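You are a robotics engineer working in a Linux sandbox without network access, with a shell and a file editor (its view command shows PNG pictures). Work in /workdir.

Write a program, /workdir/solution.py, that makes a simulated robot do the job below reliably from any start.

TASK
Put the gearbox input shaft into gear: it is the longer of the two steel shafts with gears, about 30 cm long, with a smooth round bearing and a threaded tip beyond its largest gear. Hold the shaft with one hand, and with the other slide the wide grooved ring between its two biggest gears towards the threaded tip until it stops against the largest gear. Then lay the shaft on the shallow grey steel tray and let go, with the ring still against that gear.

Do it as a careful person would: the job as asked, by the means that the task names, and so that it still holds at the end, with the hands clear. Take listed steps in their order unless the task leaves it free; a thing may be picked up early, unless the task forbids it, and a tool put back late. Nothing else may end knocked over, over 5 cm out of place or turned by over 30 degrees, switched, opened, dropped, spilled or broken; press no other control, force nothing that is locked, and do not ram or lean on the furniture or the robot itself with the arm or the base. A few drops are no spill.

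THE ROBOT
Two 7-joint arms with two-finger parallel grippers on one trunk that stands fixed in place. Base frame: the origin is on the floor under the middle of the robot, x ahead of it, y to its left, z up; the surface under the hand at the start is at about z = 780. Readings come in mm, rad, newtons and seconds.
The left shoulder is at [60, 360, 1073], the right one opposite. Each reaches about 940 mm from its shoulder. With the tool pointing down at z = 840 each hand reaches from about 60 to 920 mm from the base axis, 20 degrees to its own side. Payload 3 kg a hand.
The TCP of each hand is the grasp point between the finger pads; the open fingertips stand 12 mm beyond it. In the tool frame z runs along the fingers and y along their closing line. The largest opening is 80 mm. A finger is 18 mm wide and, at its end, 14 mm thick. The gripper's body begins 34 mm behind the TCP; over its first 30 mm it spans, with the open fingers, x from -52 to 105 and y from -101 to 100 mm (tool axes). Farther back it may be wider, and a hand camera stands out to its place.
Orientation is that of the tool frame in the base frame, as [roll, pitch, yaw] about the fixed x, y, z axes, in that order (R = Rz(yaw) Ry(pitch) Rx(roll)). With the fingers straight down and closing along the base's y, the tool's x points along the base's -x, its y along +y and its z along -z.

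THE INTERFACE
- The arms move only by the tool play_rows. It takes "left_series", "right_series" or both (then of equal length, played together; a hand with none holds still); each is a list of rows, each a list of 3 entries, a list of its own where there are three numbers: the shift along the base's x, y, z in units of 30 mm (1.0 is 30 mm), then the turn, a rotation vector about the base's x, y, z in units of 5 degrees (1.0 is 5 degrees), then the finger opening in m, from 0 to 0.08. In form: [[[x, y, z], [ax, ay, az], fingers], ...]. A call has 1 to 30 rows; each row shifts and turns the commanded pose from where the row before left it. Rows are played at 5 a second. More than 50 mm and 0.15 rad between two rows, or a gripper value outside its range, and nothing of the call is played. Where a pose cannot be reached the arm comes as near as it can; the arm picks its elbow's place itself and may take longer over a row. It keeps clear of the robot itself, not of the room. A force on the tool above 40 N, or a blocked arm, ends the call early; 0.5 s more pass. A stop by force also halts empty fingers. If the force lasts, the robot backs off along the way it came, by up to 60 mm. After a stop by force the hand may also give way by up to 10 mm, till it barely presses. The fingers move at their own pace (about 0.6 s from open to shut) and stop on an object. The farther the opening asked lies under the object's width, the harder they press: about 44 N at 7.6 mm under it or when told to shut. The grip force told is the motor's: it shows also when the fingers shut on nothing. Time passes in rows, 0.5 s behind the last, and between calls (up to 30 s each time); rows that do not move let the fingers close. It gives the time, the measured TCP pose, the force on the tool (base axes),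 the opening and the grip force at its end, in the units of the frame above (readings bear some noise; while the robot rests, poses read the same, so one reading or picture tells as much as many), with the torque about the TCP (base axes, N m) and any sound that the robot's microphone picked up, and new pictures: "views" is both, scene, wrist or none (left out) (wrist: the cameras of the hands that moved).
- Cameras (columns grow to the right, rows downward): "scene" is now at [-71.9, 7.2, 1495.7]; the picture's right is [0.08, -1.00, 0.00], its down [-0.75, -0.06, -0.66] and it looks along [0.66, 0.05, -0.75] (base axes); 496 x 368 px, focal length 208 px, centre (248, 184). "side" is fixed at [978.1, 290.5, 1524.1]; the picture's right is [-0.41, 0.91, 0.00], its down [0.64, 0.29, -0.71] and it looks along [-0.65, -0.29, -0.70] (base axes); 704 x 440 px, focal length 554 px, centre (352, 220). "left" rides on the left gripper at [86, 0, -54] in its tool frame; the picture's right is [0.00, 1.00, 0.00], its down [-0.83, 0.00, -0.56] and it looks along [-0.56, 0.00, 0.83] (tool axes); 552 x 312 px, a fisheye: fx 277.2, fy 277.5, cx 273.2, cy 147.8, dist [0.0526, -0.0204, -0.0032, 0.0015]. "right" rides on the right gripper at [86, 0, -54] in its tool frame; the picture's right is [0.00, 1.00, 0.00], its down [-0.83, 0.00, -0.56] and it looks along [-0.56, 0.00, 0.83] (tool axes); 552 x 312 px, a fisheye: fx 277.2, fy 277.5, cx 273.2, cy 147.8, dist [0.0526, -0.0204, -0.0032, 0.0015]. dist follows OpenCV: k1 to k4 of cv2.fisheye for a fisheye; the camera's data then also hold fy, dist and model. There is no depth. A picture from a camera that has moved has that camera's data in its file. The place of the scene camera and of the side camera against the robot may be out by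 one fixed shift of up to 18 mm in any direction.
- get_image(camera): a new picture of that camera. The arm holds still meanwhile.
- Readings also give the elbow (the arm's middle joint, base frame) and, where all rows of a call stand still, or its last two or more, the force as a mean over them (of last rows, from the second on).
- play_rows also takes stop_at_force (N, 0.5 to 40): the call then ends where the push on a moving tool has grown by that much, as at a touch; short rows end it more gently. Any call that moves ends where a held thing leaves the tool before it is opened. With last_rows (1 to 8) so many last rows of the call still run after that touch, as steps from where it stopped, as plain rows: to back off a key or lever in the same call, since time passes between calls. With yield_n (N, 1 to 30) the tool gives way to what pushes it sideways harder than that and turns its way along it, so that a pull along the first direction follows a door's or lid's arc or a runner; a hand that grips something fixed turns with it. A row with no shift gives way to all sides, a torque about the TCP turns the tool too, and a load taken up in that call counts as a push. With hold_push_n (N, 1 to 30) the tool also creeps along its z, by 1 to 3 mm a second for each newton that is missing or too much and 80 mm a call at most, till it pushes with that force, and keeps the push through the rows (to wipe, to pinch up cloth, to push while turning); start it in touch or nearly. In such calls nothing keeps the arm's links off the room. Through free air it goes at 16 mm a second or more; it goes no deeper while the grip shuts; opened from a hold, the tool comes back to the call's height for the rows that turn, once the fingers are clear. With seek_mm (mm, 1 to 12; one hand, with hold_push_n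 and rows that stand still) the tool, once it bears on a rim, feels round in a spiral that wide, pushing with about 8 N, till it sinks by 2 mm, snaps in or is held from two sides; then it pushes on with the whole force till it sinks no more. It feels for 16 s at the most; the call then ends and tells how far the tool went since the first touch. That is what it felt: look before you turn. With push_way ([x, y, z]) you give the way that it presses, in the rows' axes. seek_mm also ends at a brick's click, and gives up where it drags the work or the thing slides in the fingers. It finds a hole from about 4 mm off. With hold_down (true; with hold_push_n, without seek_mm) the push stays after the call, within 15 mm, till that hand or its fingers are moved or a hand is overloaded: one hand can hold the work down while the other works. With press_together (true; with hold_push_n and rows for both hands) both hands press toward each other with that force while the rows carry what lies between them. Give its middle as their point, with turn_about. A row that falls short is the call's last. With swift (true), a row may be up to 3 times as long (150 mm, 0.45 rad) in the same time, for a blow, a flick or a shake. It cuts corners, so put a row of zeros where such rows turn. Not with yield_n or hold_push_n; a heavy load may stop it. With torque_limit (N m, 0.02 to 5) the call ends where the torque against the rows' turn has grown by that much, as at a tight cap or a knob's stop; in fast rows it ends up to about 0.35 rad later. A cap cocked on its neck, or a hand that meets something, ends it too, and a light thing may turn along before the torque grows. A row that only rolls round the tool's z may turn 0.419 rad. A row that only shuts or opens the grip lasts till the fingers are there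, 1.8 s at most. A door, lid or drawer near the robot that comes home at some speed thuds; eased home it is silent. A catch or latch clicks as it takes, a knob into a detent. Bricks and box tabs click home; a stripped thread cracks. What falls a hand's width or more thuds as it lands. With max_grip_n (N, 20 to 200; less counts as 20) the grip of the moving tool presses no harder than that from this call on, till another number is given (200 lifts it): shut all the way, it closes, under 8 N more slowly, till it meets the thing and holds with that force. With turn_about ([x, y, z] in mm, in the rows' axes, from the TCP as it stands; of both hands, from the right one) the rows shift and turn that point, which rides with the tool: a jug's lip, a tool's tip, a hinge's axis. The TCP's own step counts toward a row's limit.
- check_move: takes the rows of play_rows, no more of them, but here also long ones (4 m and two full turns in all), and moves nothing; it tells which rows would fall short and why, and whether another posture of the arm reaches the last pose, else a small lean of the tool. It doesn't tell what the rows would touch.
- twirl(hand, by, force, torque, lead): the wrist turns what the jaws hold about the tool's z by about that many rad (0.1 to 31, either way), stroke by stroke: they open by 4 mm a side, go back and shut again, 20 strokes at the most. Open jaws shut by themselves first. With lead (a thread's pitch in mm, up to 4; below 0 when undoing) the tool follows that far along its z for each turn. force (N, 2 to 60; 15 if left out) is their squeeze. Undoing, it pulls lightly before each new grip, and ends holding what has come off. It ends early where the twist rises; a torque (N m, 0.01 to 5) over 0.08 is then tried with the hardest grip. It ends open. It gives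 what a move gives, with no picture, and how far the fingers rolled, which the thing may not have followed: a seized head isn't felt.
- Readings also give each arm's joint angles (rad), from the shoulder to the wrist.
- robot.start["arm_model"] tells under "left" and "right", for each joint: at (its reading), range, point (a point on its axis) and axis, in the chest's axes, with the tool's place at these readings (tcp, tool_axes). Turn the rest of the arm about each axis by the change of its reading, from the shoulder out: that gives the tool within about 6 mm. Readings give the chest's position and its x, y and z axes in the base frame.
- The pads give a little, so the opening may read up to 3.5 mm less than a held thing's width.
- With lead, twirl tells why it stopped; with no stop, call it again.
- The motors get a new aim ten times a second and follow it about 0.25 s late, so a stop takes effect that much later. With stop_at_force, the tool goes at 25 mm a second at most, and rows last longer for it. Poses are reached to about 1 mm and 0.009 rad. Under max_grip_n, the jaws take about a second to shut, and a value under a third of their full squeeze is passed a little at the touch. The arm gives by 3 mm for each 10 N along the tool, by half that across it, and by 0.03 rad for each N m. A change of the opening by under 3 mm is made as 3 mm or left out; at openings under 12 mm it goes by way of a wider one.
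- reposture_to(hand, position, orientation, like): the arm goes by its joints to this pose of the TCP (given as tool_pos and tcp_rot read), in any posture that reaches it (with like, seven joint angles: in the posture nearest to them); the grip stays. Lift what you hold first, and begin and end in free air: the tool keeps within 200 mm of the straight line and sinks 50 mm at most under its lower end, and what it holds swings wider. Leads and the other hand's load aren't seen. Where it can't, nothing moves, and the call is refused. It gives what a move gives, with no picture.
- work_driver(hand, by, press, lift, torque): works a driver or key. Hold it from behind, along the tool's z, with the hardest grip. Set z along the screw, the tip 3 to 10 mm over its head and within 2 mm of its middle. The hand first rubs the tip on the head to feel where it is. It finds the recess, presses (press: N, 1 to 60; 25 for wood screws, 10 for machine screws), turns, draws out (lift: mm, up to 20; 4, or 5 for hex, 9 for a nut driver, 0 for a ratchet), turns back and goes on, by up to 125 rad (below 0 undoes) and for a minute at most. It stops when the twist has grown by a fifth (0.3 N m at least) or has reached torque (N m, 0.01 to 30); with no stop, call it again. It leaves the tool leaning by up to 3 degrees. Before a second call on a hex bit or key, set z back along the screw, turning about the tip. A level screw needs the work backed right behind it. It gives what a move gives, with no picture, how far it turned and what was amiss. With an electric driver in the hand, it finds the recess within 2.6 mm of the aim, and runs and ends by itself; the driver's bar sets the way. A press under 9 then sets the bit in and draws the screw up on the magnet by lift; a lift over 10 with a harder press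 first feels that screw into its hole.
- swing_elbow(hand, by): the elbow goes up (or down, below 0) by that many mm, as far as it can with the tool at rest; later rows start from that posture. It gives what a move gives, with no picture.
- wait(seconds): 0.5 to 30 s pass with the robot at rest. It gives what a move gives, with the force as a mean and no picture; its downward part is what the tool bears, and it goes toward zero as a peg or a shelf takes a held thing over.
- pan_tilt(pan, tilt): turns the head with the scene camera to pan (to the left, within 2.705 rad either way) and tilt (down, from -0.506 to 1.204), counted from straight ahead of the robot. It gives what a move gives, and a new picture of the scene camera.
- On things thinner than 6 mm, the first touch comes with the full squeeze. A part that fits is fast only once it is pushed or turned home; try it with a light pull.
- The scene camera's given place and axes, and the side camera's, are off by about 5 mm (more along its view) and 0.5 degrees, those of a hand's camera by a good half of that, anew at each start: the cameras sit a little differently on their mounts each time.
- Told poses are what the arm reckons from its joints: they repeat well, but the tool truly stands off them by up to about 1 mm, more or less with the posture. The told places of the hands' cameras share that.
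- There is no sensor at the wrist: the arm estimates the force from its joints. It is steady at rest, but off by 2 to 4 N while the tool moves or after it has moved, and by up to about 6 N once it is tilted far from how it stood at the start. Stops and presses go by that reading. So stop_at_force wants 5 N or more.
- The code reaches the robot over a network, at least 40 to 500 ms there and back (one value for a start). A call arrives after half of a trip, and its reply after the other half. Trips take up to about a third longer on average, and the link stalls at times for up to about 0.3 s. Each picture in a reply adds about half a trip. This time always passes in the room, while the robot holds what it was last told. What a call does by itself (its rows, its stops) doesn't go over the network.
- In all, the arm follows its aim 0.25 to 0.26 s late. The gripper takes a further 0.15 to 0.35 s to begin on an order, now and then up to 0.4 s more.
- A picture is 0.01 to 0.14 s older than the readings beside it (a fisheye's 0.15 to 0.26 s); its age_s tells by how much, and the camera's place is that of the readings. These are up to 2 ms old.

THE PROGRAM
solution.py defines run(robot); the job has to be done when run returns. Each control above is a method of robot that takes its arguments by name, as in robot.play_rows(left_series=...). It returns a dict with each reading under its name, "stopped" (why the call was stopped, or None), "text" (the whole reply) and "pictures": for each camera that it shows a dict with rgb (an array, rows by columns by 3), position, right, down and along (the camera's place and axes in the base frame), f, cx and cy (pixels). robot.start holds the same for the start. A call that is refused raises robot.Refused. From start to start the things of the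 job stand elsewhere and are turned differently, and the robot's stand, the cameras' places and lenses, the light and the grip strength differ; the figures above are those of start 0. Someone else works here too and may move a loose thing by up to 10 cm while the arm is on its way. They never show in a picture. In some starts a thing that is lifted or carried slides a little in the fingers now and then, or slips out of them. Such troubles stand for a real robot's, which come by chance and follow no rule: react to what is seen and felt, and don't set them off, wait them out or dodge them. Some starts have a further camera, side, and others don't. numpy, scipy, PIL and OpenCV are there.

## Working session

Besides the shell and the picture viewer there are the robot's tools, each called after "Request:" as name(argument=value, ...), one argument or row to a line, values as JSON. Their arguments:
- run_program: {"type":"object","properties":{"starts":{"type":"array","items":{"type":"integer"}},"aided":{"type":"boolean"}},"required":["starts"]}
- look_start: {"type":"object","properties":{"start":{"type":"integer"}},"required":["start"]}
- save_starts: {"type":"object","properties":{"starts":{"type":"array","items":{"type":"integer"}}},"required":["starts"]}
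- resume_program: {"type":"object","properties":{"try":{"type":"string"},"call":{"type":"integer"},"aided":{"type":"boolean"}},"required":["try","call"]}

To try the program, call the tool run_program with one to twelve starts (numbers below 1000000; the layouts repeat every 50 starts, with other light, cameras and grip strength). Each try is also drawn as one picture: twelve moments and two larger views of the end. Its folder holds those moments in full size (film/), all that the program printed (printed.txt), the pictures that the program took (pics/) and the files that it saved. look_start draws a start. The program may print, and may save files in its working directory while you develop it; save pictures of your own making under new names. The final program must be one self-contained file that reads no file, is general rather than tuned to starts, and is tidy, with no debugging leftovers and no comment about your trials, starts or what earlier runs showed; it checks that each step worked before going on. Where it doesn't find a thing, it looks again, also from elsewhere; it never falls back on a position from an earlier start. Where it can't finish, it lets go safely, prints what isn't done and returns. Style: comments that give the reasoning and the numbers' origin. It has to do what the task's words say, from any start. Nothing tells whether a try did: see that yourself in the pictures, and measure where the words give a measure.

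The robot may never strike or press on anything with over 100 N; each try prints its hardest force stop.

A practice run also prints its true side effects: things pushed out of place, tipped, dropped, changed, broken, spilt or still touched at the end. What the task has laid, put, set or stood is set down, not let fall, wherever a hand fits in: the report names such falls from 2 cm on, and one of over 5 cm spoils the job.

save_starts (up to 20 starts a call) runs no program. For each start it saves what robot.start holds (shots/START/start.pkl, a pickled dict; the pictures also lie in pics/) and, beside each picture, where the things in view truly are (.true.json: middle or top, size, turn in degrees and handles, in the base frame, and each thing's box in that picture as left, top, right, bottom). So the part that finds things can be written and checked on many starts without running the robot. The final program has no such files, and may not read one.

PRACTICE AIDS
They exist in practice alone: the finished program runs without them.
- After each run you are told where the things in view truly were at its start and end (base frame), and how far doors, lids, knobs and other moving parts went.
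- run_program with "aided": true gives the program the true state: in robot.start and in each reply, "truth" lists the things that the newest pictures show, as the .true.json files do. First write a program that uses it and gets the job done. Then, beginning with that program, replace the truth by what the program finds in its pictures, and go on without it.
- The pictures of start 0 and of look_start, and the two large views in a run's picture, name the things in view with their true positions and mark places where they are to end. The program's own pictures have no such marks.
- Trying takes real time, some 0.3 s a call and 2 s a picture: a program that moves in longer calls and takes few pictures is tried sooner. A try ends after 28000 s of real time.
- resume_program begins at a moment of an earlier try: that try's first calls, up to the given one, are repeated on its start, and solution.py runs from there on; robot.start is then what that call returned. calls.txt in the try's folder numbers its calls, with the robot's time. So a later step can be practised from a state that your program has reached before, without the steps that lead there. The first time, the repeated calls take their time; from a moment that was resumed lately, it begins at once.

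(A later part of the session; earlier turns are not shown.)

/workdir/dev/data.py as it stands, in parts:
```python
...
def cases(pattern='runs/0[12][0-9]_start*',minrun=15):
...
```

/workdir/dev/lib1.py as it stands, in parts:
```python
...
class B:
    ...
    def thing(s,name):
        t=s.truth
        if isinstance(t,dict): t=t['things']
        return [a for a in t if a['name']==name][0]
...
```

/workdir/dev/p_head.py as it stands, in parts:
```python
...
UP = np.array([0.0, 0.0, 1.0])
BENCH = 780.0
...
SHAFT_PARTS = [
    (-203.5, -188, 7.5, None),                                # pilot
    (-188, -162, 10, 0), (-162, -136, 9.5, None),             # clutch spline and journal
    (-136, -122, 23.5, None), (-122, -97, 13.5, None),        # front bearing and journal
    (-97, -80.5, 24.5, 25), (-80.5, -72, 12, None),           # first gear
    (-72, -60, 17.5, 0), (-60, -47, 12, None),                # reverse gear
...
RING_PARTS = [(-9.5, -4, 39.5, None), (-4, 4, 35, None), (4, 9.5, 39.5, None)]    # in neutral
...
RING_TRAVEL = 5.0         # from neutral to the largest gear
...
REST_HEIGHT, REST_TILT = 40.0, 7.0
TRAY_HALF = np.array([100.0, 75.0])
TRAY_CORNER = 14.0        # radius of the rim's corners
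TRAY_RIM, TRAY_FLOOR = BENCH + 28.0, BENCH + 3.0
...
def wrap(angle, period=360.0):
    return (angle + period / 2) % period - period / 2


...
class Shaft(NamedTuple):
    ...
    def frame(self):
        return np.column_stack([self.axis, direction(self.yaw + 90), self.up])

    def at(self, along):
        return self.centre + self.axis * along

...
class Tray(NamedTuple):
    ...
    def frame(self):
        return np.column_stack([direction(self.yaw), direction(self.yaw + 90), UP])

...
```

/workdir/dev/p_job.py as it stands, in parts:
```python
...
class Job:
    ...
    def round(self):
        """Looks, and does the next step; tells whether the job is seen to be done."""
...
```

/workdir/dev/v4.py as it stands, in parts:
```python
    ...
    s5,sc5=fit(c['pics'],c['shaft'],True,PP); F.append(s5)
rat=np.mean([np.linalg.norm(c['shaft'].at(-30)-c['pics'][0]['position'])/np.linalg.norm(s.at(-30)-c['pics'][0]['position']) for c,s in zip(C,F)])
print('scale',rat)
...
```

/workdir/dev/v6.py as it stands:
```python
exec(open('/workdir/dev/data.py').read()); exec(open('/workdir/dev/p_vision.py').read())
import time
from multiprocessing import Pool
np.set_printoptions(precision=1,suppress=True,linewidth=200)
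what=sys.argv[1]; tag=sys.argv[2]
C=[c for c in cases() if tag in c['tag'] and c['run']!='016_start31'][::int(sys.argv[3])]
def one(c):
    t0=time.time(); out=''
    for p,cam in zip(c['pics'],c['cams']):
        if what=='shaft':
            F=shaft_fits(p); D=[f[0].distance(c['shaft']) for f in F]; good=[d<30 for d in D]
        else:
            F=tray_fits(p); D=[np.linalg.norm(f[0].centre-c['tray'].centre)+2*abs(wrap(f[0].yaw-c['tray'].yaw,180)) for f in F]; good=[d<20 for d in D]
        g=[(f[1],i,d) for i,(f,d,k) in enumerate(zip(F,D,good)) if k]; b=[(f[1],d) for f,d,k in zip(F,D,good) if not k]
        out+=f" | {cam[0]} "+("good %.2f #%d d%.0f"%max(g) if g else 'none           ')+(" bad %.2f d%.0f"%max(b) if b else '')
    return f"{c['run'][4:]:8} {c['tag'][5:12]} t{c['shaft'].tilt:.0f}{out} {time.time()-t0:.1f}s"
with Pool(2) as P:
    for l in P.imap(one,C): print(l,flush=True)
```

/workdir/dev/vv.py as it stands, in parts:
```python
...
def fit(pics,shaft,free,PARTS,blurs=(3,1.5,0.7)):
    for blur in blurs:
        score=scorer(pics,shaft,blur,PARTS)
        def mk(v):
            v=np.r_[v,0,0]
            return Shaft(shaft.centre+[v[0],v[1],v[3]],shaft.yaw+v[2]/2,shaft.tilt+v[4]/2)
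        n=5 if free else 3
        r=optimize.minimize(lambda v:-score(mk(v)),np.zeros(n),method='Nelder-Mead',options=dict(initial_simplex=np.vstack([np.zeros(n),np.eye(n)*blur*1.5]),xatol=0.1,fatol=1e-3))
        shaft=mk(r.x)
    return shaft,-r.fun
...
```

View /workdir/my/z.png

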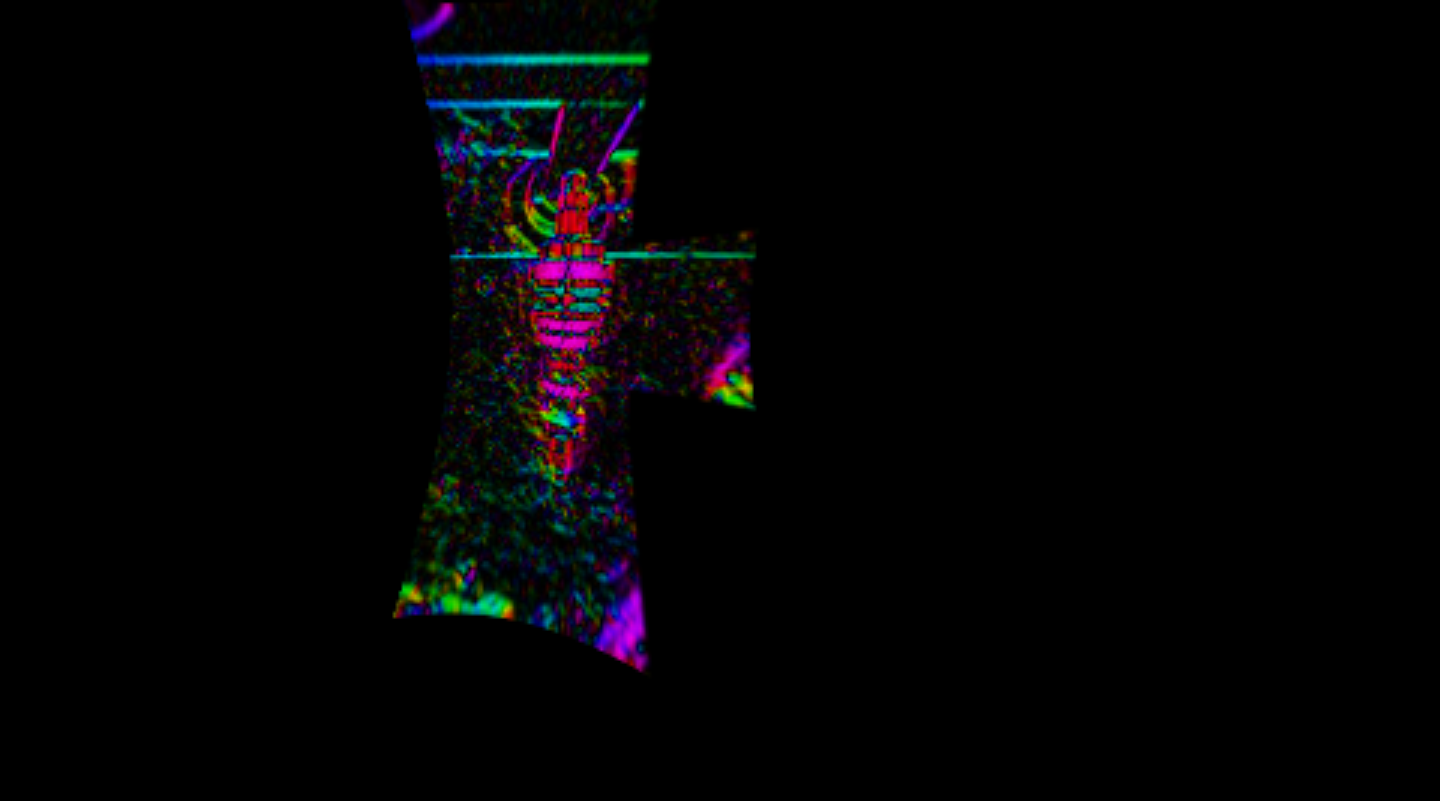

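```bash
cd /workdir; cat > dev/p_vision.py <<'E'
# ---------------------------------------------------------------------------------------------
# Seeing
#
# Polished steel mirrors the bench, so its brightness says little. The things are found by the
# directions of their edges instead: outlines, shoulders and gear teeth, laid over the picture.
# A direction is kept as a complex number of twice its angle, which is the same both ways along it.
# ---------------------------------------------------------------------------------------------
GRID_STEP = 3.0
GRID_X, GRID_Y = np.arange(200, 1010, GRID_STEP), np.arange(-720, 720, GRID_STEP)
BLURS = (3.0, 1.5, 0.7)       # in pixels; a blurred picture draws a fit in from farther off


class Edges(NamedTuple):
    """Short pieces of edge in a thing's own axes."""
    points: np.ndarray
    tangents: np.ndarray
    weights: np.ndarray


def doubled(directions):
    return (directions / (np.abs(directions) + 1e-9)) ** 2


def sample(image, pixels):
    table = np.atleast_2d(pixels)
    values = cv2.remap(image, table.real.astype(np.float32), table.imag.astype(np.float32), cv2.INTER_LINEAR)
    return values.reshape(pixels.shape + image.shape[2:])


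class View:
    """A hand camera's picture, with the direction of the edge at each pixel."""

    def __init__(self, picture):
        self.picture = picture
        self.rgb = picture["rgb"].astype(np.float32)
        self.eye, self.along = picture["position"], picture["along"]
        self.axes = np.array([picture[name] for name in ("right", "down", "along")])
        light = cv2.GaussianBlur(np.log(self.rgb.mean(axis=2) + 25), (0, 0), 0.7)
        dx, dy = (cv2.Sobel(light, cv2.CV_32F, *order, scale=1 / 8) for order in ((1, 0), (0, 1)))
        # The hand's own fingers fill the picture's lower corners.
        rows, columns = np.indices(light.shape)
        clear = (rows - picture["cy"] < 65) | (np.abs(columns - picture["cx"]) < 80)
        # Any edge that stands out of the grain, about 2.5 % a pixel, counts the same.
        scale = clear / (dx * dx + dy * dy + 0.025 ** 2)
        field = np.dstack([(dy * dy - dx * dx) * scale, -2 * dx * dy * scale])
        self.fields = {blur: cv2.GaussianBlur(field, (0, 0), blur) for blur in BLURS}

    def project(self, points):
        """Places in the fisheye picture, as column + i * row."""
        picture = self.picture
        x, y, z = np.moveaxis((points - self.eye) @ self.axes.T, -1, 0)
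        radius = np.hypot(x, y) + 1e-9
        angle = np.arctan2(radius, z)
        scale = angle * np.polyval([*picture["dist"][::-1], 1], angle ** 2) / radius
        return (picture["cx"] + picture["f"] * scale * x) + 1j * (picture["cy"] + picture["fy"] * scale * y)

    def directions(self, points, blur):
        return sample(self.fields[blur], self.project(points)) @ [1, 1j]

    def expected(self, points, tangents):
        return doubled(self.project(points + tangents) - self.project(points))

    def best_places(self, edges, height, yaws, count):
        """Tries edges as seen from above at all places and yaws; gives the best few (centre, yaw)."""
        plane = np.stack(np.broadcast_arrays(GRID_X[:, None], GRID_Y, height), axis=-1)
        # The picture's rows count downward, so its angles run the other way than the bench's.
        field = self.directions(plane, BLURS[1]).conj() * self.expected(plane, [1, 0, 0])
        spectrum = fft.fft2(field.astype(np.complex64))
        places = edges.points[:, :2] @ [1, 1j]
        pattern = edges.weights * doubled(edges.tangents[:, :2] @ [1, 1j])
        scores = []
        for spin in np.exp(1j * np.radians(yaws)):
            cells, template = np.round(places * spin / GRID_STEP), np.zeros_like(spectrum)
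            np.add.at(template, (cells.real.astype(int), cells.imag.astype(int)), pattern * spin ** 2)
            scores.append(fft.ifft2(spectrum * fft.fft2(template).conj()).real)
        scores, found = np.array(scores), []
        for _ in range(count):
            turn, row, column = np.unravel_index(scores.argmax(), scores.shape)
            found.append((plane[row, column], float(yaws[turn])))
            nearby = (turn + np.arange(-3, 4)) % len(yaws)
            scores[nearby, max(row - 3, 0):row + 4, max(column - 3, 0):column + 4] = 0
        return found

    def fit(self, thing, edges_of, freedoms, blurs=BLURS):
        """Moves a thing till its edges lie best on the picture's.

        Gives the thing and how well they agree: 1 if each edge shows clearly, 0 for a chance picture.
        """
        edges = edges_of((self.eye - thing.centre) @ thing.frame)
        expected = self.expected(thing.centre + edges.points @ thing.frame.T, edges.tangents @ thing.frame.T)
        weights = expected.conj() * edges.weights / edges.weights.sum()

        def agreement(change, blur):
            moved = thing.moved(*change)
            return (self.directions(moved.centre + edges.points @ moved.frame.T, blur) @ weights).real

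        def misfit(change, blur):
            # A leash keeps the fit from running off to something else.
            return (np.linalg.norm(change) / 70) ** 4 - agreement(change, blur)

        change = np.zeros(freedoms)
        for blur in blurs:
            steps = change + np.vstack([np.zeros(freedoms), np.eye(freedoms) * 1.5 * blur])
            change = optimize.minimize(misfit, change, args=(blur,), method="Nelder-Mead",
                                       options={"initial_simplex": steps, "xatol": 0.1, "fatol": 1e-3}).x
        return thing.moved(*change), agreement(change, blurs[-1])


# ----- the shaft
WT=[1.0,0.3,1.0,0.3]

def shaft_parts(travel):
    return SHAFT_PARTS + [(start + travel, end + travel, *rest) for start, end, *rest in RING_PARTS]


def shaft_edges(eye, travel=RING_TRAVEL / 2, step=2.0):
    """The outline, the shoulders and the teeth that can be seen from a place in the shaft's own axes."""
    parts, distance, facing = shaft_parts(travel), np.hypot(*eye[1:]), np.arctan2(eye[2], eye[1])
    groups = []   # each: place along the shaft, radius, angle round it, the edge's angle to the axis, weight
    for start, end, radius, teeth in parts:
        along = np.arange(start + step / 2, end, step)[:, None]
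        groups.append((along, radius, facing + np.array([-1, 1]) * np.arccos(min(radius / distance, 1)), 0, WT[0]))
        groups.append((np.array([[start], [end]]), radius, np.arange(0, 2 * np.pi, step / radius), 90, WT[1]))
        if teeth is not None:
            groups.append((along, radius - 1, facing + np.arange(-0.9, 0.9, 2 * step / radius), teeth, WT[2]))
        elif WT[3]:
            groups.append((along, radius, facing + np.arange(-0.9, 0.9, 2 * step / radius), 90 if radius>34 else 0, WT[3]))
    along, radius, angle, slant, weights = np.hstack(
        [np.reshape(np.broadcast_arrays(*group), (5, -1)) for group in groups])
    slant = np.radians(slant)
    points = np.column_stack([along, radius * np.cos(angle), radius * np.sin(angle)])
    tangents = np.column_stack([np.cos(slant), -np.sin(slant) * np.sin(angle), np.sin(slant) * np.cos(angle)])

    # An edge is hidden if the line of sight runs through one of the parts.
    sight = (eye - points) / np.linalg.norm(eye - points, axis=1, keepdims=True)
    rays = points[:, None] + sight[:, None] * np.arange(2, 90, 3.0)[:, None]
    along, off_axis = rays[..., 0], np.hypot(rays[..., 1], rays[..., 2])
    seen = ~np.any([(along > start - 1) & (along < end + 1) & (off_axis < radius - 1.2)
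                    for start, end, radius, _ in parts], axis=(0, 2))
    return Edges(points[seen], tangents[seen], weights[seen])


def shaft_fits(view):
    places = view.best_places(shaft_edges(UP * 1000), BENCH + REST_HEIGHT, np.arange(0, 360, 4), 6)
    return [view.fit(Shaft(centre, yaw, REST_TILT / 2), shaft_edges, 5) for centre, yaw in places]


# ----- the tray

def tray_edges(_eye=None, step=2.0):
    points, tangents = [], []
    for turn in range(4):
        reach, half = TRAY_HALF[turn % 2], TRAY_HALF[1 - turn % 2] - TRAY_CORNER
        across = np.arange(-half, half, step)
        arc = np.arange(0, np.pi / 2, step / TRAY_CORNER)
        spin = 1j ** turn
        corner = reach - TRAY_CORNER + 1j * half + TRAY_CORNER * np.exp(1j * arc)
        points += [(reach + 1j * across) * spin, corner * spin]
        tangents += [np.full(len(across), 1j) * spin, 1j * np.exp(1j * arc) * spin]
    points, tangents = (np.column_stack([z.real, z.imag, np.zeros(len(z))])
                        for z in (np.concatenate(points), np.concatenate(tangents)))
    return Edges(points, tangents, np.ones(len(points)))


def tray_fits(view):
    places = view.best_places(tray_edges(), TRAY_RIM, np.arange(0, 180, 3), 6)
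    return [view.fit(Tray(centre, yaw), tray_edges, 3) for centre, yaw in places]


E
sed -i 's/shaft_fits(p)/shaft_fits(View(p))/; s/tray_fits(p)/tray_fits(View(p))/' dev/v6.py; export OMP_NUM_THREADS=1 OPENBLAS_NUM_THREADS=1; python dev/v6.py shaft look_at 3; python dev/v6.py shaft survey 3
```

```text
start3   shaft/l t7 | r good 0.40 #1 d5 bad 0.25 d293 0.9s
start9   shaft/l t7 | r good 0.42 #0 d7 bad 0.24 d288 1.0s
start1   shaft/l t7 | r good 0.40 #0 d1 bad 0.25 d292 0.7s
start11  shaft/l t7 | r good 0.41 #1 d1 bad 0.25 d294 0.7s
start12  shaft/l t7 | r good 0.42 #0 d7 bad 0.26 d287 0.8s
start12  shaft/l t-4 | l good 0.40 #0 d4 0.9s
start24  shaft/l t7 | r good 0.41 #5 d2 bad 0.23 d292 0.8s
start30  shaft/l t7 | r good 0.40 #0 d4 bad 0.24 d289 0.8s
start32  shaft/l t1 | l good 0.41 #1 d6 bad 0.22 d295 0.9s
start38  shaft/l t-4 | l good 0.40 #0 d12 bad 0.21 d361 0.8s
start6   shaft/l t7 | r good 0.38 #0 d4 bad 0.23 d354 0.8s
start20  shaft/l t7 | r good 0.40 #1 d3 bad 0.26 d289 0.8s
start20  shaft/l t1 | l good 0.44 #1 d10 bad 0.24 d365 0.8s
start30  shaft/l t1 | l good 0.42 #2 d8 bad 0.18 d314 0.9s
start31  shaft/l t7 | r good 0.42 #0 d10 bad 0.24 d290 0.8s
start52  shaft/l t7 | r good 0.40 #5 d5 bad 0.25 d291 0.8s
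start52  shaft/l t-3 | l good 0.40 #2 d7 bad 0.14 d281 0.9s
start54  shaft/l t1 | l good 0.41 #0 d7 bad 0.17 d358 0.8s
start54  shaft/l t1 | l good 0.43 #3 d6 bad 0.15 d317 0.9s
start55  shaft/l t1 | l good 0.42 #2 d8 bad 0.13 d450 0.8s
start57  shaft/l t7 | r good 0.43 #0 d3 bad 0.25 d362 0.9s
start57  shaft/l t1 | l good 0.43 #1 d5 bad 0.18 d314 0.9s
start58  shaft/l t7 | r good 0.40 #0 d4 bad 0.24 d361 0.8s
start60  shaft/l t7 | r good 0.43 #4 d7 bad 0.26 d290 0.9s
start60  shaft/l t1 | l good 0.42 #5 d4 bad 0.20 d359 1.0s
start63  shaft/l t1 | l good 0.43 #1 d11 bad 0.22 d359 0.8s
start64  shaft/l t7 | r good 0.41 #5 d6 bad 0.23 d357 0.7s
start3   shaft/s t7 | l good 0.21 #4 d16 bad 0.19 d359 | r good 0.26 #3 d7 bad 0.17 d609 1.9s
start9   shaft/s t7 | l none            bad 0.19 d91 | r good 0.33 #1 d5 bad 0.16 d548 1.7s
start1   shaft/s t7 | l none            bad 0.18 d96 | r none            bad 0.15 d429 1.6s
start11  shaft/s t7 | l none            bad 0.19 d82 | r none            bad 0.21 d557 1.7s
start12  shaft/s t7 | l none            bad 0.19 d59 | r good 0.32 #3 d4 bad 0.21 d533 1.7s
start20  shaft/s t7 | l none            bad 0.20 d72 | r none            bad 0.20 d652 1.6s
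start24  tray/su t-4 | l good 0.27 #1 d5 bad 0.19 d57 | r none            bad 0.20 d754 1.5s
start32  tray/su t7 | l good 0.21 #3 d24 bad 0.21 d39 | r good 0.31 #0 d3 bad 0.19 d285 1.4s
start38  tray/su t7 | l none            bad 0.19 d83 | r good 0.34 #1 d7 bad 0.16 d538 1.5s
start6   tray/su t7 | l none            bad 0.18 d80 | r none            bad 0.23 d543 1.5s
start20  shaft/s t7 | l none            bad 0.23 d35 | r none            bad 0.21 d653 1.5s
start30  shaft/s t7 | l none            bad 0.19 d58 | r none            bad 0.21 d613 1.5s
start31  shaft/s t7 | l good 0.20 #3 d28 bad 0.18 d67 | r good 0.27 #5 d24 bad 0.19 d582 1.6s
start52  shaft/s t7 | l good 0.22 #1 d27 bad 0.20 d383 | r none            bad 0.16 d497 1.7s
start54  shaft/s t7 | l none            bad 0.17 d67 | r none            bad 0.24 d618 1.7s
start54  tray/su t1 | l none            bad 0.23 d558 | r none            bad 0.23 d905 1.6s
start55  tray/su t1 | l good 0.37 #2 d11 bad 0.15 d427 | r none            bad 0.26 d309 1.5s
start57  tray/su t7 | l good 0.35 #0 d15 bad 0.16 d46 | r good 0.35 #3 d2 bad 0.17 d495 1.4s
start58  tray/su t7 | l good 0.23 #1 d24 bad 0.22 d32 | r none            bad 0.22 d553 1.7s
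start60  tray/su t7 | l good 0.26 #2 d23 bad 0.23 d36 | r none            bad 0.21 d501 1.8s
start63  tray/su t7 | l good 0.23 #0 d25 bad 0.22 d34 | r good 0.31 #0 d3 bad 0.20 d290 1.6s
start64  tray/su t7 | l none            bad 0.18 d365 | r good 0.32 #0 d4 bad 0.19 d284 1.5s
```

```bash
cd /workdir; python - <<'E'
v=open('dev/p_vision.py').read()
old=v[v.index('    def best_places('):v.index('        scores, found = np.array')]
new='''    def best_places(self, edges, height, yaws, count):
        """Tries edges as seen from above at all places and yaws; gives the best few (centre, yaw).

        Edges at different heights shift against each other in a slanting view, so they go in layers.
        """
        plane = np.stack(np.broadcast_arrays(GRID_X[:, None], GRID_Y, height), axis=-1)
        levels = np.round(edges.points[:, 2] / LAYER) * LAYER
        spectra = {}
        for level in np.unique(levels):
            # The picture's rows count downward, so its angles run the other way than the bench's.
            layer = plane + UP * level
            field = self.directions(layer, CB).conj() * self.expected(layer, [1, 0, 0])
            if HP: field=field-HPW*ndimage.gaussian_filter(field,HP)
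            spectra[level] = fft.fft2(field.astype(np.complex64))
        places = edges.points[:, :2] @ [1, 1j]
        pattern = edges.weights * doubled(edges.tangents[:, :2] @ [1, 1j])
        scores = []
        for spin in np.exp(1j * np.radians(yaws)):
            total = 0
            for level, spectrum in spectra.items():
                cells, template = np.round(places[levels == level] * spin / GRID_STEP), np.zeros_like(spectrum)
                np.add.at(template, (cells.real.astype(int), cells.imag.astype(int)),
                          pattern[levels == level] * spin ** 2)
                total = total + spectrum * fft.fft2(template).conj()
            scores.append(fft.ifft2(total).real)
'''
v=v.replace(old,new).replace("GRID_STEP = 3.0\n","GRID_STEP = 3.0\nLAYER=16.0\nHP=0\nHPW=1\nCB=1.5\n")
open('dev/p_vision.py','w').write(v)
E
cat > dev/v8.py <<'E'
exec(open('/workdir/dev/data.py').read()); exec(open('/workdir/dev/p_vision.py').read())
from multiprocessing import Pool
C=[c for c in cases() if c['run']!='016_start31']
S=[(c,c['pics'][0]) for c in C if 'look_at' in c['tag']][::5]
S+=[(c,c['pics'][int(c['shaft'].centre[1]<0)]) for c in C if 'survey' in c['tag']][::2]
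def one(a):
    c,p=a; v=View(p)
    e=shaft_edges(UP*1000); T=Shaft(0,0,3.5).frame; e=Edges(e.points@T.T,e.tangents,e.weights)
    pl=v.best_places(e,820.,np.arange(0,360,4),20)
    r=[i for i,(x,y) in enumerate(pl) if Shaft(x,y,c['shaft'].tilt).distance(c['shaft'])<22]
    return r[0] if r else 99
for cfg in sys.argv[1:]:
    exec(cfg)
    with Pool(2) as P: print(cfg,P.map(one,S),flush=True)
E
export OMP_NUM_THREADS=1 OPENBLAS_NUM_THREADS=1; python dev/v8.py "HP=0" "HP=5" "HP=3" "HP=5;WT=[1,0.3,1,0]" "HP=5;WT=[1,1,1,0]"
```

```text
HP=0 [0, 0, 0, 0, 0, 0, 0, 0, 0, 0, 0, 0, 0, 0, 0, 0, 0, 6, 3, 0, 4, 6, 0, 0, 99, 10, 1, 0, 0, 0, 99, 18, 99, 3, 19, 2, 2, 0, 99, 3, 0, 0, 0, 0, 11, 5, 0, 0, 0, 0]
HP=5 [0, 0, 0, 0, 0, 0, 0, 0, 0, 0, 0, 0, 0, 0, 0, 0, 0, 0, 3, 0, 1, 0, 0, 0, 1, 1, 2, 0, 0, 0, 0, 0, 1, 2, 0, 0, 0, 0, 1, 0, 0, 0, 0, 0, 0, 0, 0, 0, 0, 0]
HP=3 [0, 0, 0, 0, 0, 0, 0, 0, 0, 0, 0, 0, 0, 0, 0, 0, 0, 0, 0, 0, 0, 0, 0, 0, 0, 0, 2, 0, 0, 0, 0, 0, 1, 1, 0, 0, 0, 0, 1, 0, 0, 0, 0, 0, 0, 0, 0, 0, 0, 0]
HP=5;WT=[1,0.3,1,0] [0, 0, 0, 0, 0, 0, 0, 0, 0, 0, 0, 0, 0, 0, 0, 0, 0, 0, 7, 0, 0, 2, 0, 0, 2, 0, 4, 0, 0, 0, 1, 0, 1, 2, 0, 0, 0, 0, 2, 0, 0, 0, 0, 0, 0, 0, 0, 0, 0, 0]
HP=5;WT=[1,1,1,0] [0, 0, 0, 0, 0, 0, 0, 0, 0, 0, 0, 0, 0, 0, 0, 0, 0, 1, 1, 0, 0, 0, 0, 0, 4, 0, 0, 0, 0, 0, 1, 0, 0, 1, 0, 0, 0, 0, 0, 0, 0, 1, 1, 0, 0, 0, 0, 0, 0, 1]
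```

```bash
cd /workdir; export OMP_NUM_THREADS=1 OPENBLAS_NUM_THREADS=1; sed -i 's/pl=v.best_places(e,820.,/pl=v.best_places(e,H,/; s/^for cfg/H=820.\nfor cfg/; s/Shaft(x,y,c/Shaft(np.r_[x[:2],820],y,c/' dev/v8.py; python dev/v8.py "HP=2" "HP=3;WT=[1,0.7,1,0.3]" "HP=3;WT=[1,0.5,1,0]" "HP=3;WT=[1,0.3,1,0.3];LAYER=1000;H=842." "LAYER=1000;H=832."
```

```text
HP=2 [0, 0, 0, 0, 0, 0, 0, 0, 0, 0, 0, 0, 0, 0, 0, 0, 0, 0, 0, 0, 1, 0, 0, 0, 0, 0, 2, 0, 0, 0, 0, 0, 1, 1, 0, 0, 0, 0, 0, 0, 0, 0, 0, 0, 0, 0, 0, 0, 0, 0]
HP=3;WT=[1,0.7,1,0.3] [0, 0, 0, 0, 0, 0, 0, 0, 0, 0, 0, 0, 0, 0, 0, 0, 0, 0, 0, 0, 0, 0, 0, 0, 0, 1, 0, 0, 0, 0, 0, 0, 0, 1, 0, 0, 0, 0, 0, 0, 0, 0, 1, 0, 0, 0, 0, 0, 0, 0]
HP=3;WT=[1,0.5,1,0] [0, 0, 0, 0, 0, 0, 0, 0, 0, 0, 0, 0, 0, 0, 0, 0, 0, 0, 0, 0, 0, 0, 0, 0, 0, 0, 2, 0, 0, 0, 1, 0, 0, 1, 0, 0, 0, 0, 0, 0, 0, 0, 1, 0, 0, 0, 0, 0, 0, 0]
HP=3;WT=[1,0.3,1,0.3];LAYER=1000;H=842. [0, 0, 0, 0, 0, 0, 0, 0, 0, 0, 0, 0, 0, 0, 0, 0, 0, 0, 0, 0, 0, 0, 0, 0, 99, 0, 0, 0, 0, 0, 0, 0, 0, 0, 0, 0, 7, 0, 0, 0, 0, 0, 0, 0, 0, 0, 0, 0, 0, 0]
LAYER=1000;H=832. [0, 0, 0, 0, 0, 0, 0, 0, 0, 0, 0, 0, 0, 0, 0, 0, 0, 0, 2, 0, 0, 0, 0, 0, 99, 0, 0, 0, 0, 0, 0, 0, 0, 0, 0, 0, 99, 0, 0, 0, 0, 0, 0, 0, 0, 0, 0, 0, 0, 0]
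```

```bash
cd /workdir; export OMP_NUM_THREADS=1 OPENBLAS_NUM_THREADS=1; sed -i 's/^HP=0/HP=3/; s/^WT=.*/WT=[1.0,0.7,1.0,0.3]/' dev/p_vision.py; python dev/v6.py shaft survey 2;  python dev/v6.py tray survey 2
```

```text
start3   shaft/s t7 | l good 0.17 #4 d13 bad 0.11 d60 | r good 0.22 #0 d5 bad 0.10 d362 2.4s
start3   tray/su t1 | l good 0.17 #2 d5 bad 0.12 d288 | r none            bad 0.17 d347 2.4s
start9   tray/su t7 | l none            bad 0.10 d49 | r good 0.35 #1 d5 bad 0.16 d357 2.3s
start1   shaft/s t7 | l none            bad 0.11 d356 | r good 0.31 #2 d4 bad 0.15 d355 2.3s
start1   tray/su t1 | l good 0.17 #1 d9 bad 0.09 d67 | r none            bad 0.08 d1043 2.6s
start11  tray/su t7 | l good 0.17 #1 d20 bad 0.12 d62 | r good 0.26 #3 d6 bad 0.14 d361 2.6s
start12  shaft/s t7 | l none            bad 0.13 d1021 | r good 0.30 #1 d5 bad 0.15 d359 2.5s
start12  tray/su t-4 | l good 0.26 #2 d17 bad 0.14 d34 | r none            bad 0.10 d410 2.5s
start24  shaft/s t7 | l good 0.19 #2 d23 bad 0.14 d57 | r good 0.27 #2 d4 bad 0.16 d361 2.5s
start24  tray/su t-4 | l good 0.23 #0 d5 bad 0.10 d309 | r none            bad 0.11 d929 2.4s
start32  shaft/s t7 | l good 0.12 #0 d30 bad 0.10 d358 | r good 0.27 #1 d3 bad 0.13 d359 2.6s
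start32  tray/su t1 | l good 0.29 #1 d7 bad 0.10 d360 | r good 0.34 #3 d10 bad 0.07 d488 2.6s
start38  tray/su t7 | l none            bad 0.12 d80 | r good 0.34 #0 d7 bad 0.15 d358 2.7s
start6   shaft/s t7 | l none            bad 0.12 d1021 | r good 0.24 #4 d4 bad 0.13 d361 2.5s
start6   tray/su t7 | l none            bad 0.12 d1027 | r good 0.26 #1 d5 bad 0.13 d361 2.4s
start20  shaft/s t7 | l good 0.20 #3 d25 bad 0.15 d356 | r good 0.23 #3 d19 bad 0.15 d361 2.4s
start20  tray/su t1 | l good 0.20 #1 d11 bad 0.16 d30 | r none            bad 0.11 d1095 2.5s
start30  tray/su t7 | l good 0.24 #2 d8 bad 0.17 d43 | r good 0.28 #1 d9 bad 0.15 d356 2.6s
start31  shaft/s t7 | l good 0.17 #3 d25 bad 0.14 d55 | r good 0.25 #0 d11 bad 0.13 d361 2.7s
start31  tray/su t1 | l good 0.32 #0 d11 bad 0.18 d362 | r none            bad 0.14 d919 2.5s
start52  tray/su t7 | l none            bad 0.13 d352 | r good 0.27 #3 d6 bad 0.12 d361 2.7s
start54  shaft/s t7 | l none            bad 0.10 d66 | r good 0.27 #0 d8 bad 0.13 d358 2.5s
start54  tray/su t1 | l good 0.25 #0 d8 bad 0.14 d362 | r none            bad 0.17 d853 2.7s
start55  shaft/s t7 | l good 0.18 #4 d19 bad 0.12 d57 | r good 0.25 #1 d6 bad 0.14 d359 2.6s
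start55  tray/su t1 | l good 0.33 #2 d9 bad 0.16 d363 | r good 0.17 #4 d7 bad 0.10 d54 2.3s
start57  tray/su t7 | l good 0.28 #0 d6 bad 0.17 d360 | r good 0.25 #1 d3 bad 0.13 d357 2.3s
start57  tray/su t1 | l good 0.24 #1 d9 bad 0.12 d62 | r none            bad 0.07 d291 2.4s
start58  tray/su t7 | l good 0.19 #5 d19 bad 0.12 d352 | r good 0.26 #1 d5 bad 0.13 d362 2.6s
start60  shaft/s t7 | l none            bad 0.13 d66 | r good 0.25 #0 d7 bad 0.14 d363 2.5s
start60  tray/su t1 | l good 0.27 #1 d4 bad 0.13 d362 | r good 0.23 #5 d13 bad 0.12 d331 2.6s
start63  tray/su t7 | l good 0.18 #1 d25 bad 0.13 d44 | r good 0.26 #0 d4 bad 0.13 d359 2.5s
start64  shaft/s t7 | l good 0.17 #4 d19 bad 0.12 d61 | r good 0.26 #1 d4 bad 0.14 d359 2.4s
start64  tray/su t1 | l good 0.29 #1 d11 bad 0.14 d369 | r good 0.15 #3 d10 bad 0.07 d617 2.8s
start3   shaft/s t7 | l good 0.62 #0 d6 bad 0.28 d153 | r good 0.75 #0 d10 bad 0.33 d296 0.6s
start3   tray/su t1 | l good 0.54 #0 d5 bad 0.32 d163 | r good 0.62 #0 d9 bad 0.28 d478 0.6s
start9   tray/su t7 | l good 0.61 #0 d7 bad 0.41 d337 | r none            bad 0.34 d595 0.5s
start1   shaft/s t7 | l good 0.68 #0 d1 bad 0.39 d272 | r good 0.43 #5 d15 bad 0.35 d555 0.6s
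start1   tray/su t1 | l good 0.54 #0 d6 bad 0.50 d78 | r none            bad 0.38 d83 0.5s
start11  tray/su t7 | l good 0.62 #0 d8 bad 0.39 d351 | r none            bad 0.66 d28 0.5s
start12  shaft/s t7 | l good 0.55 #0 d5 bad 0.39 d663 | r none            bad 0.32 d652 0.6s
start12  tray/su t-4 | l good 0.52 #0 d3 bad 0.39 d662 | r none            bad 0.35 d297 0.6s
start24  shaft/s t7 | l good 0.59 #0 d3 bad 0.33 d197 | r good 0.61 #1 d8 bad 0.34 d479 0.6s
start24  tray/su t-4 | l good 0.58 #0 d3 bad 0.30 d236 | r none            bad 0.31 d306 0.6s
start32  shaft/s t7 | l good 0.75 #0 d3 bad 0.39 d68 | r good 0.75 #0 d1 bad 0.29 d230 0.5s
start32  tray/su t1 | l good 0.63 #0 d3 bad 0.42 d68 | r good 0.64 #0 d2 bad 0.35 d219 0.6s
start38  tray/su t7 | l good 0.58 #0 d9 bad 0.40 d339 | r none            bad 0.35 d619 0.6s
start6   shaft/s t7 | l good 0.61 #0 d8 bad 0.39 d627 | r none            bad 0.32 d593 0.6s
start6   tray/su t7 | l good 0.61 #0 d8 bad 0.38 d328 | r none            bad 0.34 d606 0.6s
start20  shaft/s t7 | l good 0.57 #0 d2 bad 0.33 d325 | r none            bad 0.34 d604 0.6s
start20  tray/su t1 | l good 0.51 #0 d1 bad 0.29 d527 | r none            bad 0.31 d906 0.5s
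start30  tray/su t7 | l none            bad 0.37 d402 | r none            bad 0.34 d618 0.5s
start31  shaft/s t7 | l good 0.81 #0 d3 bad 0.41 d361 | r none            bad 0.41 d369 0.6s
start31  tray/su t1 | l good 0.75 #1 d3 bad 0.37 d386 | r none            bad 0.43 d375 0.6s
start52  tray/su t7 | l good 0.65 #0 d3 bad 0.33 d260 | r good 0.78 #0 d8 bad 0.29 d277 0.5s
start54  shaft/s t7 | l good 0.65 #0 d8 bad 0.39 d441 | r none            bad 0.33 d735 0.5s
start54  tray/su t1 | l good 0.63 #0 d5 bad 0.44 d76 | r none            bad 0.33 d597 0.6s
start55  shaft/s t7 | l good 0.74 #0 d5 bad 0.39 d81 | r good 0.55 #0 d1 bad 0.33 d527 0.6s
start55  tray/su t1 | l good 0.62 #1 d5 bad 0.37 d80 | r none            bad 0.29 d623 0.6s
start57  tray/su t7 | l good 0.74 #0 d5 bad 0.31 d114 | r good 0.82 #0 d2 bad 0.69 d26 0.6s
start57  tray/su t1 | l good 0.65 #0 d6 bad 0.38 d113 | r good 0.75 #3 d3 bad 0.28 d468 0.6s
start58  tray/su t7 | l good 0.73 #4 d11 bad 0.37 d338 | r good 0.77 #0 d7 bad 0.71 d28 0.5s
start60  shaft/s t7 | l good 0.73 #0 d3 bad 0.35 d372 | r none            bad 0.72 d27 0.6s
start60  tray/su t1 | l good 0.62 #0 d3 bad 0.31 d210 | r none            bad 0.28 d537 0.5s
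start63  tray/su t7 | l good 0.64 #0 d3 bad 0.49 d39 | r good 0.82 #0 d3 bad 0.70 d22 0.6s
start64  shaft/s t7 | l good 0.74 #3 d7 bad 0.28 d293 | r none            bad 0.30 d721 0.6s
start64  tray/su t1 | l good 0.68 #1 d6 bad 0.36 d330 | r none            bad 0.28 d456 0.6s
```

```bash
cd /workdir; cat > dev/v9.py <<'E'
exec(open('/workdir/dev/data.py').read()); exec(open('/workdir/dev/p_vision.py').read())
C=[c for c in cases() if c['run']!='016_start31']
ims=[]
S=[(c,c['pics'][0]) for c in C if 'look_at' in c['tag'] and c['shaft'].tilt<6][::8]+[(c,c['pics'][0]) for c in C if 'find_shaft/survey' in c['tag'] and c['run'][4:] in('start30','start1','start12','start64')][:4]+[(c,c['pics'][1]) for c in C if 'find_shaft/survey' in c['tag'] and c['run'][4:] in('start60','start11','start57')]
for c,p in S[:12]:
    v=View(p); t,sc=v.fit(c['tray'],tray_edges,3)
    X,Y=np.meshgrid(np.arange(-140,140,0.5),np.arange(-110,110,0.5))
    im=sample(p['rgb'],v.project(t.centre+np.stack([X,Y,0*X],-1)@t.frame.T)).copy()
    for q in tray_edges().points[::4]: cv2.circle(im,(int((q[0]+140)*2),int((q[1]+110)*2)),1,(255,0,0),-1)
    cv2.putText(im,f"{c['run']} {sc:.2f} {np.round((v.eye-t.centre)@t.frame)}",(4,16),0,0.5,(255,255,0),1); ims.append(im)
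while len(ims)%3: ims.append(ims[0]*0)
cv2.imwrite('my/z.png',np.vstack([np.hstack(ims[i:i+3]) for i in range(0,len(ims),3)])[...,::-1])
E
python dev/v9.py
```

```text
(no output)
```

View /workdir/my/z.png

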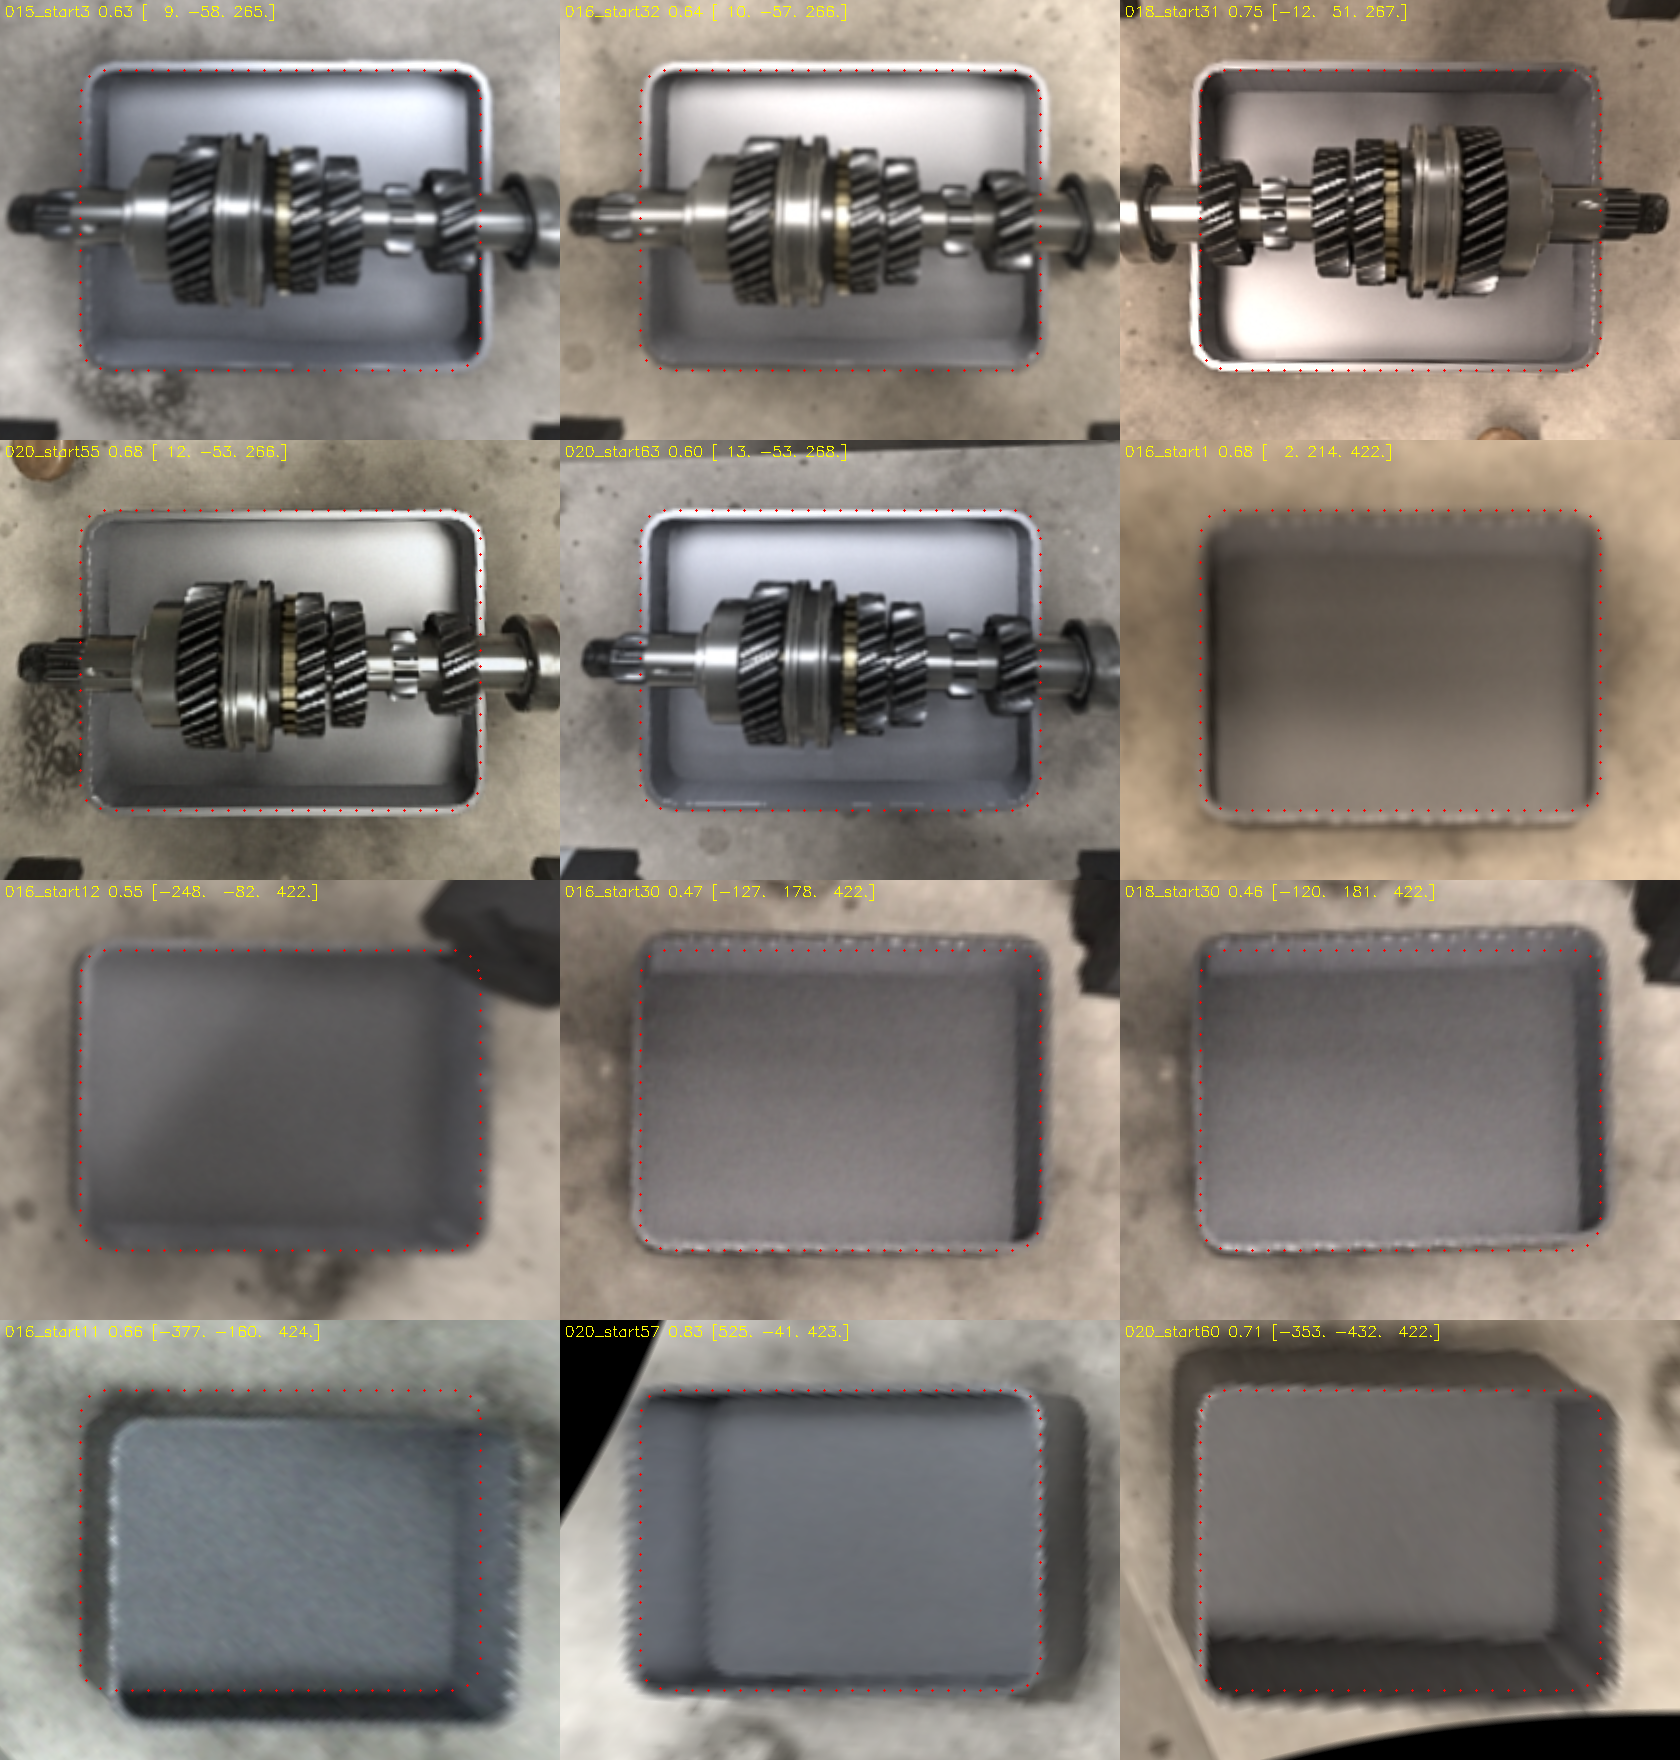

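```bash
cd /workdir; python - <<'E'
v=open('dev/p_vision.py').read()
old=v[v.index('def tray_edges('):]
new='''def tray_edges(_eye=None, step=2.0):
    """Rounded rectangles. Of each wall's foot, either the inner or the outer side shows."""
    pieces = []   # each: place, direction, height
    for grown, height in TRAY_OUTLINES:
        radius = TRAY_CORNER + grown
        arc = np.exp(1j * np.arange(0, np.pi / 2, step / radius))
        for side in range(4):
            reach, half = np.roll(TRAY_HALF, side) - TRAY_CORNER
            across = np.arange(-half, half, step)
            places = np.r_[reach + radius + 1j * across, reach + 1j * half + radius * arc]
            pieces.append((places * 1j ** side, np.r_[np.ones(len(across)), arc] * 1j ** (side + 1), height))
    places, directions, heights = np.hstack([np.broadcast_arrays(*piece) for piece in pieces])
    return Edges(np.column_stack([places.real, places.imag, heights.real]),
                 np.column_stack([directions.real, directions.imag, np.zeros(len(places))]), np.ones(len(places)))

TRAY_OUTLINES=[(3.5,-2),(-1.5,-1),(-1,-26)]
def tray_fits(view):
    places = view.best_places(tray_edges(), TRAY_RIM, np.arange(0, 180, 3), 6)
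    return [view.fit(Tray(centre, yaw), tray_edges, 4) for centre, yaw in places]


'''
v=v.replace(old,new)
open('dev/p_vision.py','w').write(v)
E
cat > dev/v10.py <<'E'
exec(open('/workdir/dev/data.py').read()); exec(open('/workdir/dev/p_vision.py').read())
np.set_printoptions(precision=1,suppress=True,linewidth=200)
C=[c for c in cases() if c['run']!='016_start31']
for name,S in (('close',[(c,c['pics'][0]) for c in C if 'look_at' in c['tag'] and c['shaft'].tilt<6]),('survey',[(c,c['pics'][0]) for c in C if 'find_shaft/survey' in c['tag']]),('oblique',[(c,c['pics'][1]) for c in C if 'find_shaft/survey' in c['tag'] and c['tray'].centre[1]<270])):
    TRAY_OUTLINES=[(3.5,-2),(-1.5,-1),(-1,-26)]; TRAY_CORNER=14
    V=[View(p) for c,p in S]; F=[v.fit(c['tray'],tray_edges,4) for v,(c,p) in zip(V,S)]
    E=np.array([np.r_[f[0].centre-c['tray'].centre,wrap(f[0].yaw-c['tray'].yaw,180)] for f,(c,p) in zip(F,S)]); print(name,len(S),E.mean(0),E.std(0),np.abs(E).max(0),np.percentile([f[1] for f in F],[0,50,100])*100)
    def sc():
        e=tray_edges(); return np.mean([(v.directions(t.centre+e.points@t.frame.T,0.7)*v.expected(t.centre+e.points@t.frame.T,e.tangents@t.frame.T).conj()).real.mean() for v,(t,_) in zip(V,F)])
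    for z in (-1,-26):
        o=[]
        for g in np.arange(-8,8.1,1): TRAY_OUTLINES=[(g,z)]; o.append(sc())
        print(z,np.round(np.array(o)*100).astype(int))
    o=[]
    for TRAY_CORNER in (8,10,12,14,16,18): TRAY_OUTLINES=[(3.5,-2),(-1.5,-1)]; o.append(sc())
    print('corner',np.array(o)*100)
E
python dev/v10.py
```

```text
close 36 [ 0.4 -0.5 -4.3  0.1] [3.2 2.4 4.5 0.3] [ 7.6  5.3 13.9  0.7] [50.4 58.4 65.4]
-1 [28 26 24 25 33 50 64 66 59 49 55 63 58 39 20 11  8]
-26 [30 29 28 28 32 39 45 46 40 31 26 26 32 36 38 37 37]
corner [62.2 63.2 64.  64.3 64.  62.9]
survey 22 [-0.5 -0.8 -1.5  0.1] [3.1 2.2 5.  0.3] [6.6 6.7 9.5 0.8] [43.6 56.3 71.6]
-1 [23 23 24 28 35 45 54 58 59 59 59 60 56 48 37 27 21]
-26 [23 26 31 38 45 50 54 54 53 50 46 43 38 34 31 29 29]
corner [56.1 57.1 57.7 58.2 58.2 57.8]
oblique 16 [-2.  -4.9  1.9 -0.1] [2.7 4.5 6.1 0.5] [ 7.8 14.6 13.4  0.9] [16.  55.6 75. ]
-1 [21 24 27 32 39 45 50 54 56 57 57 56 53 49 43 38 33]
-26 [34 36 38 42 46 49 51 52 51 48 44 40 36 34 32 31 31]
corner [51.5 52.1 52.5 52.9 53.  53.1]
```

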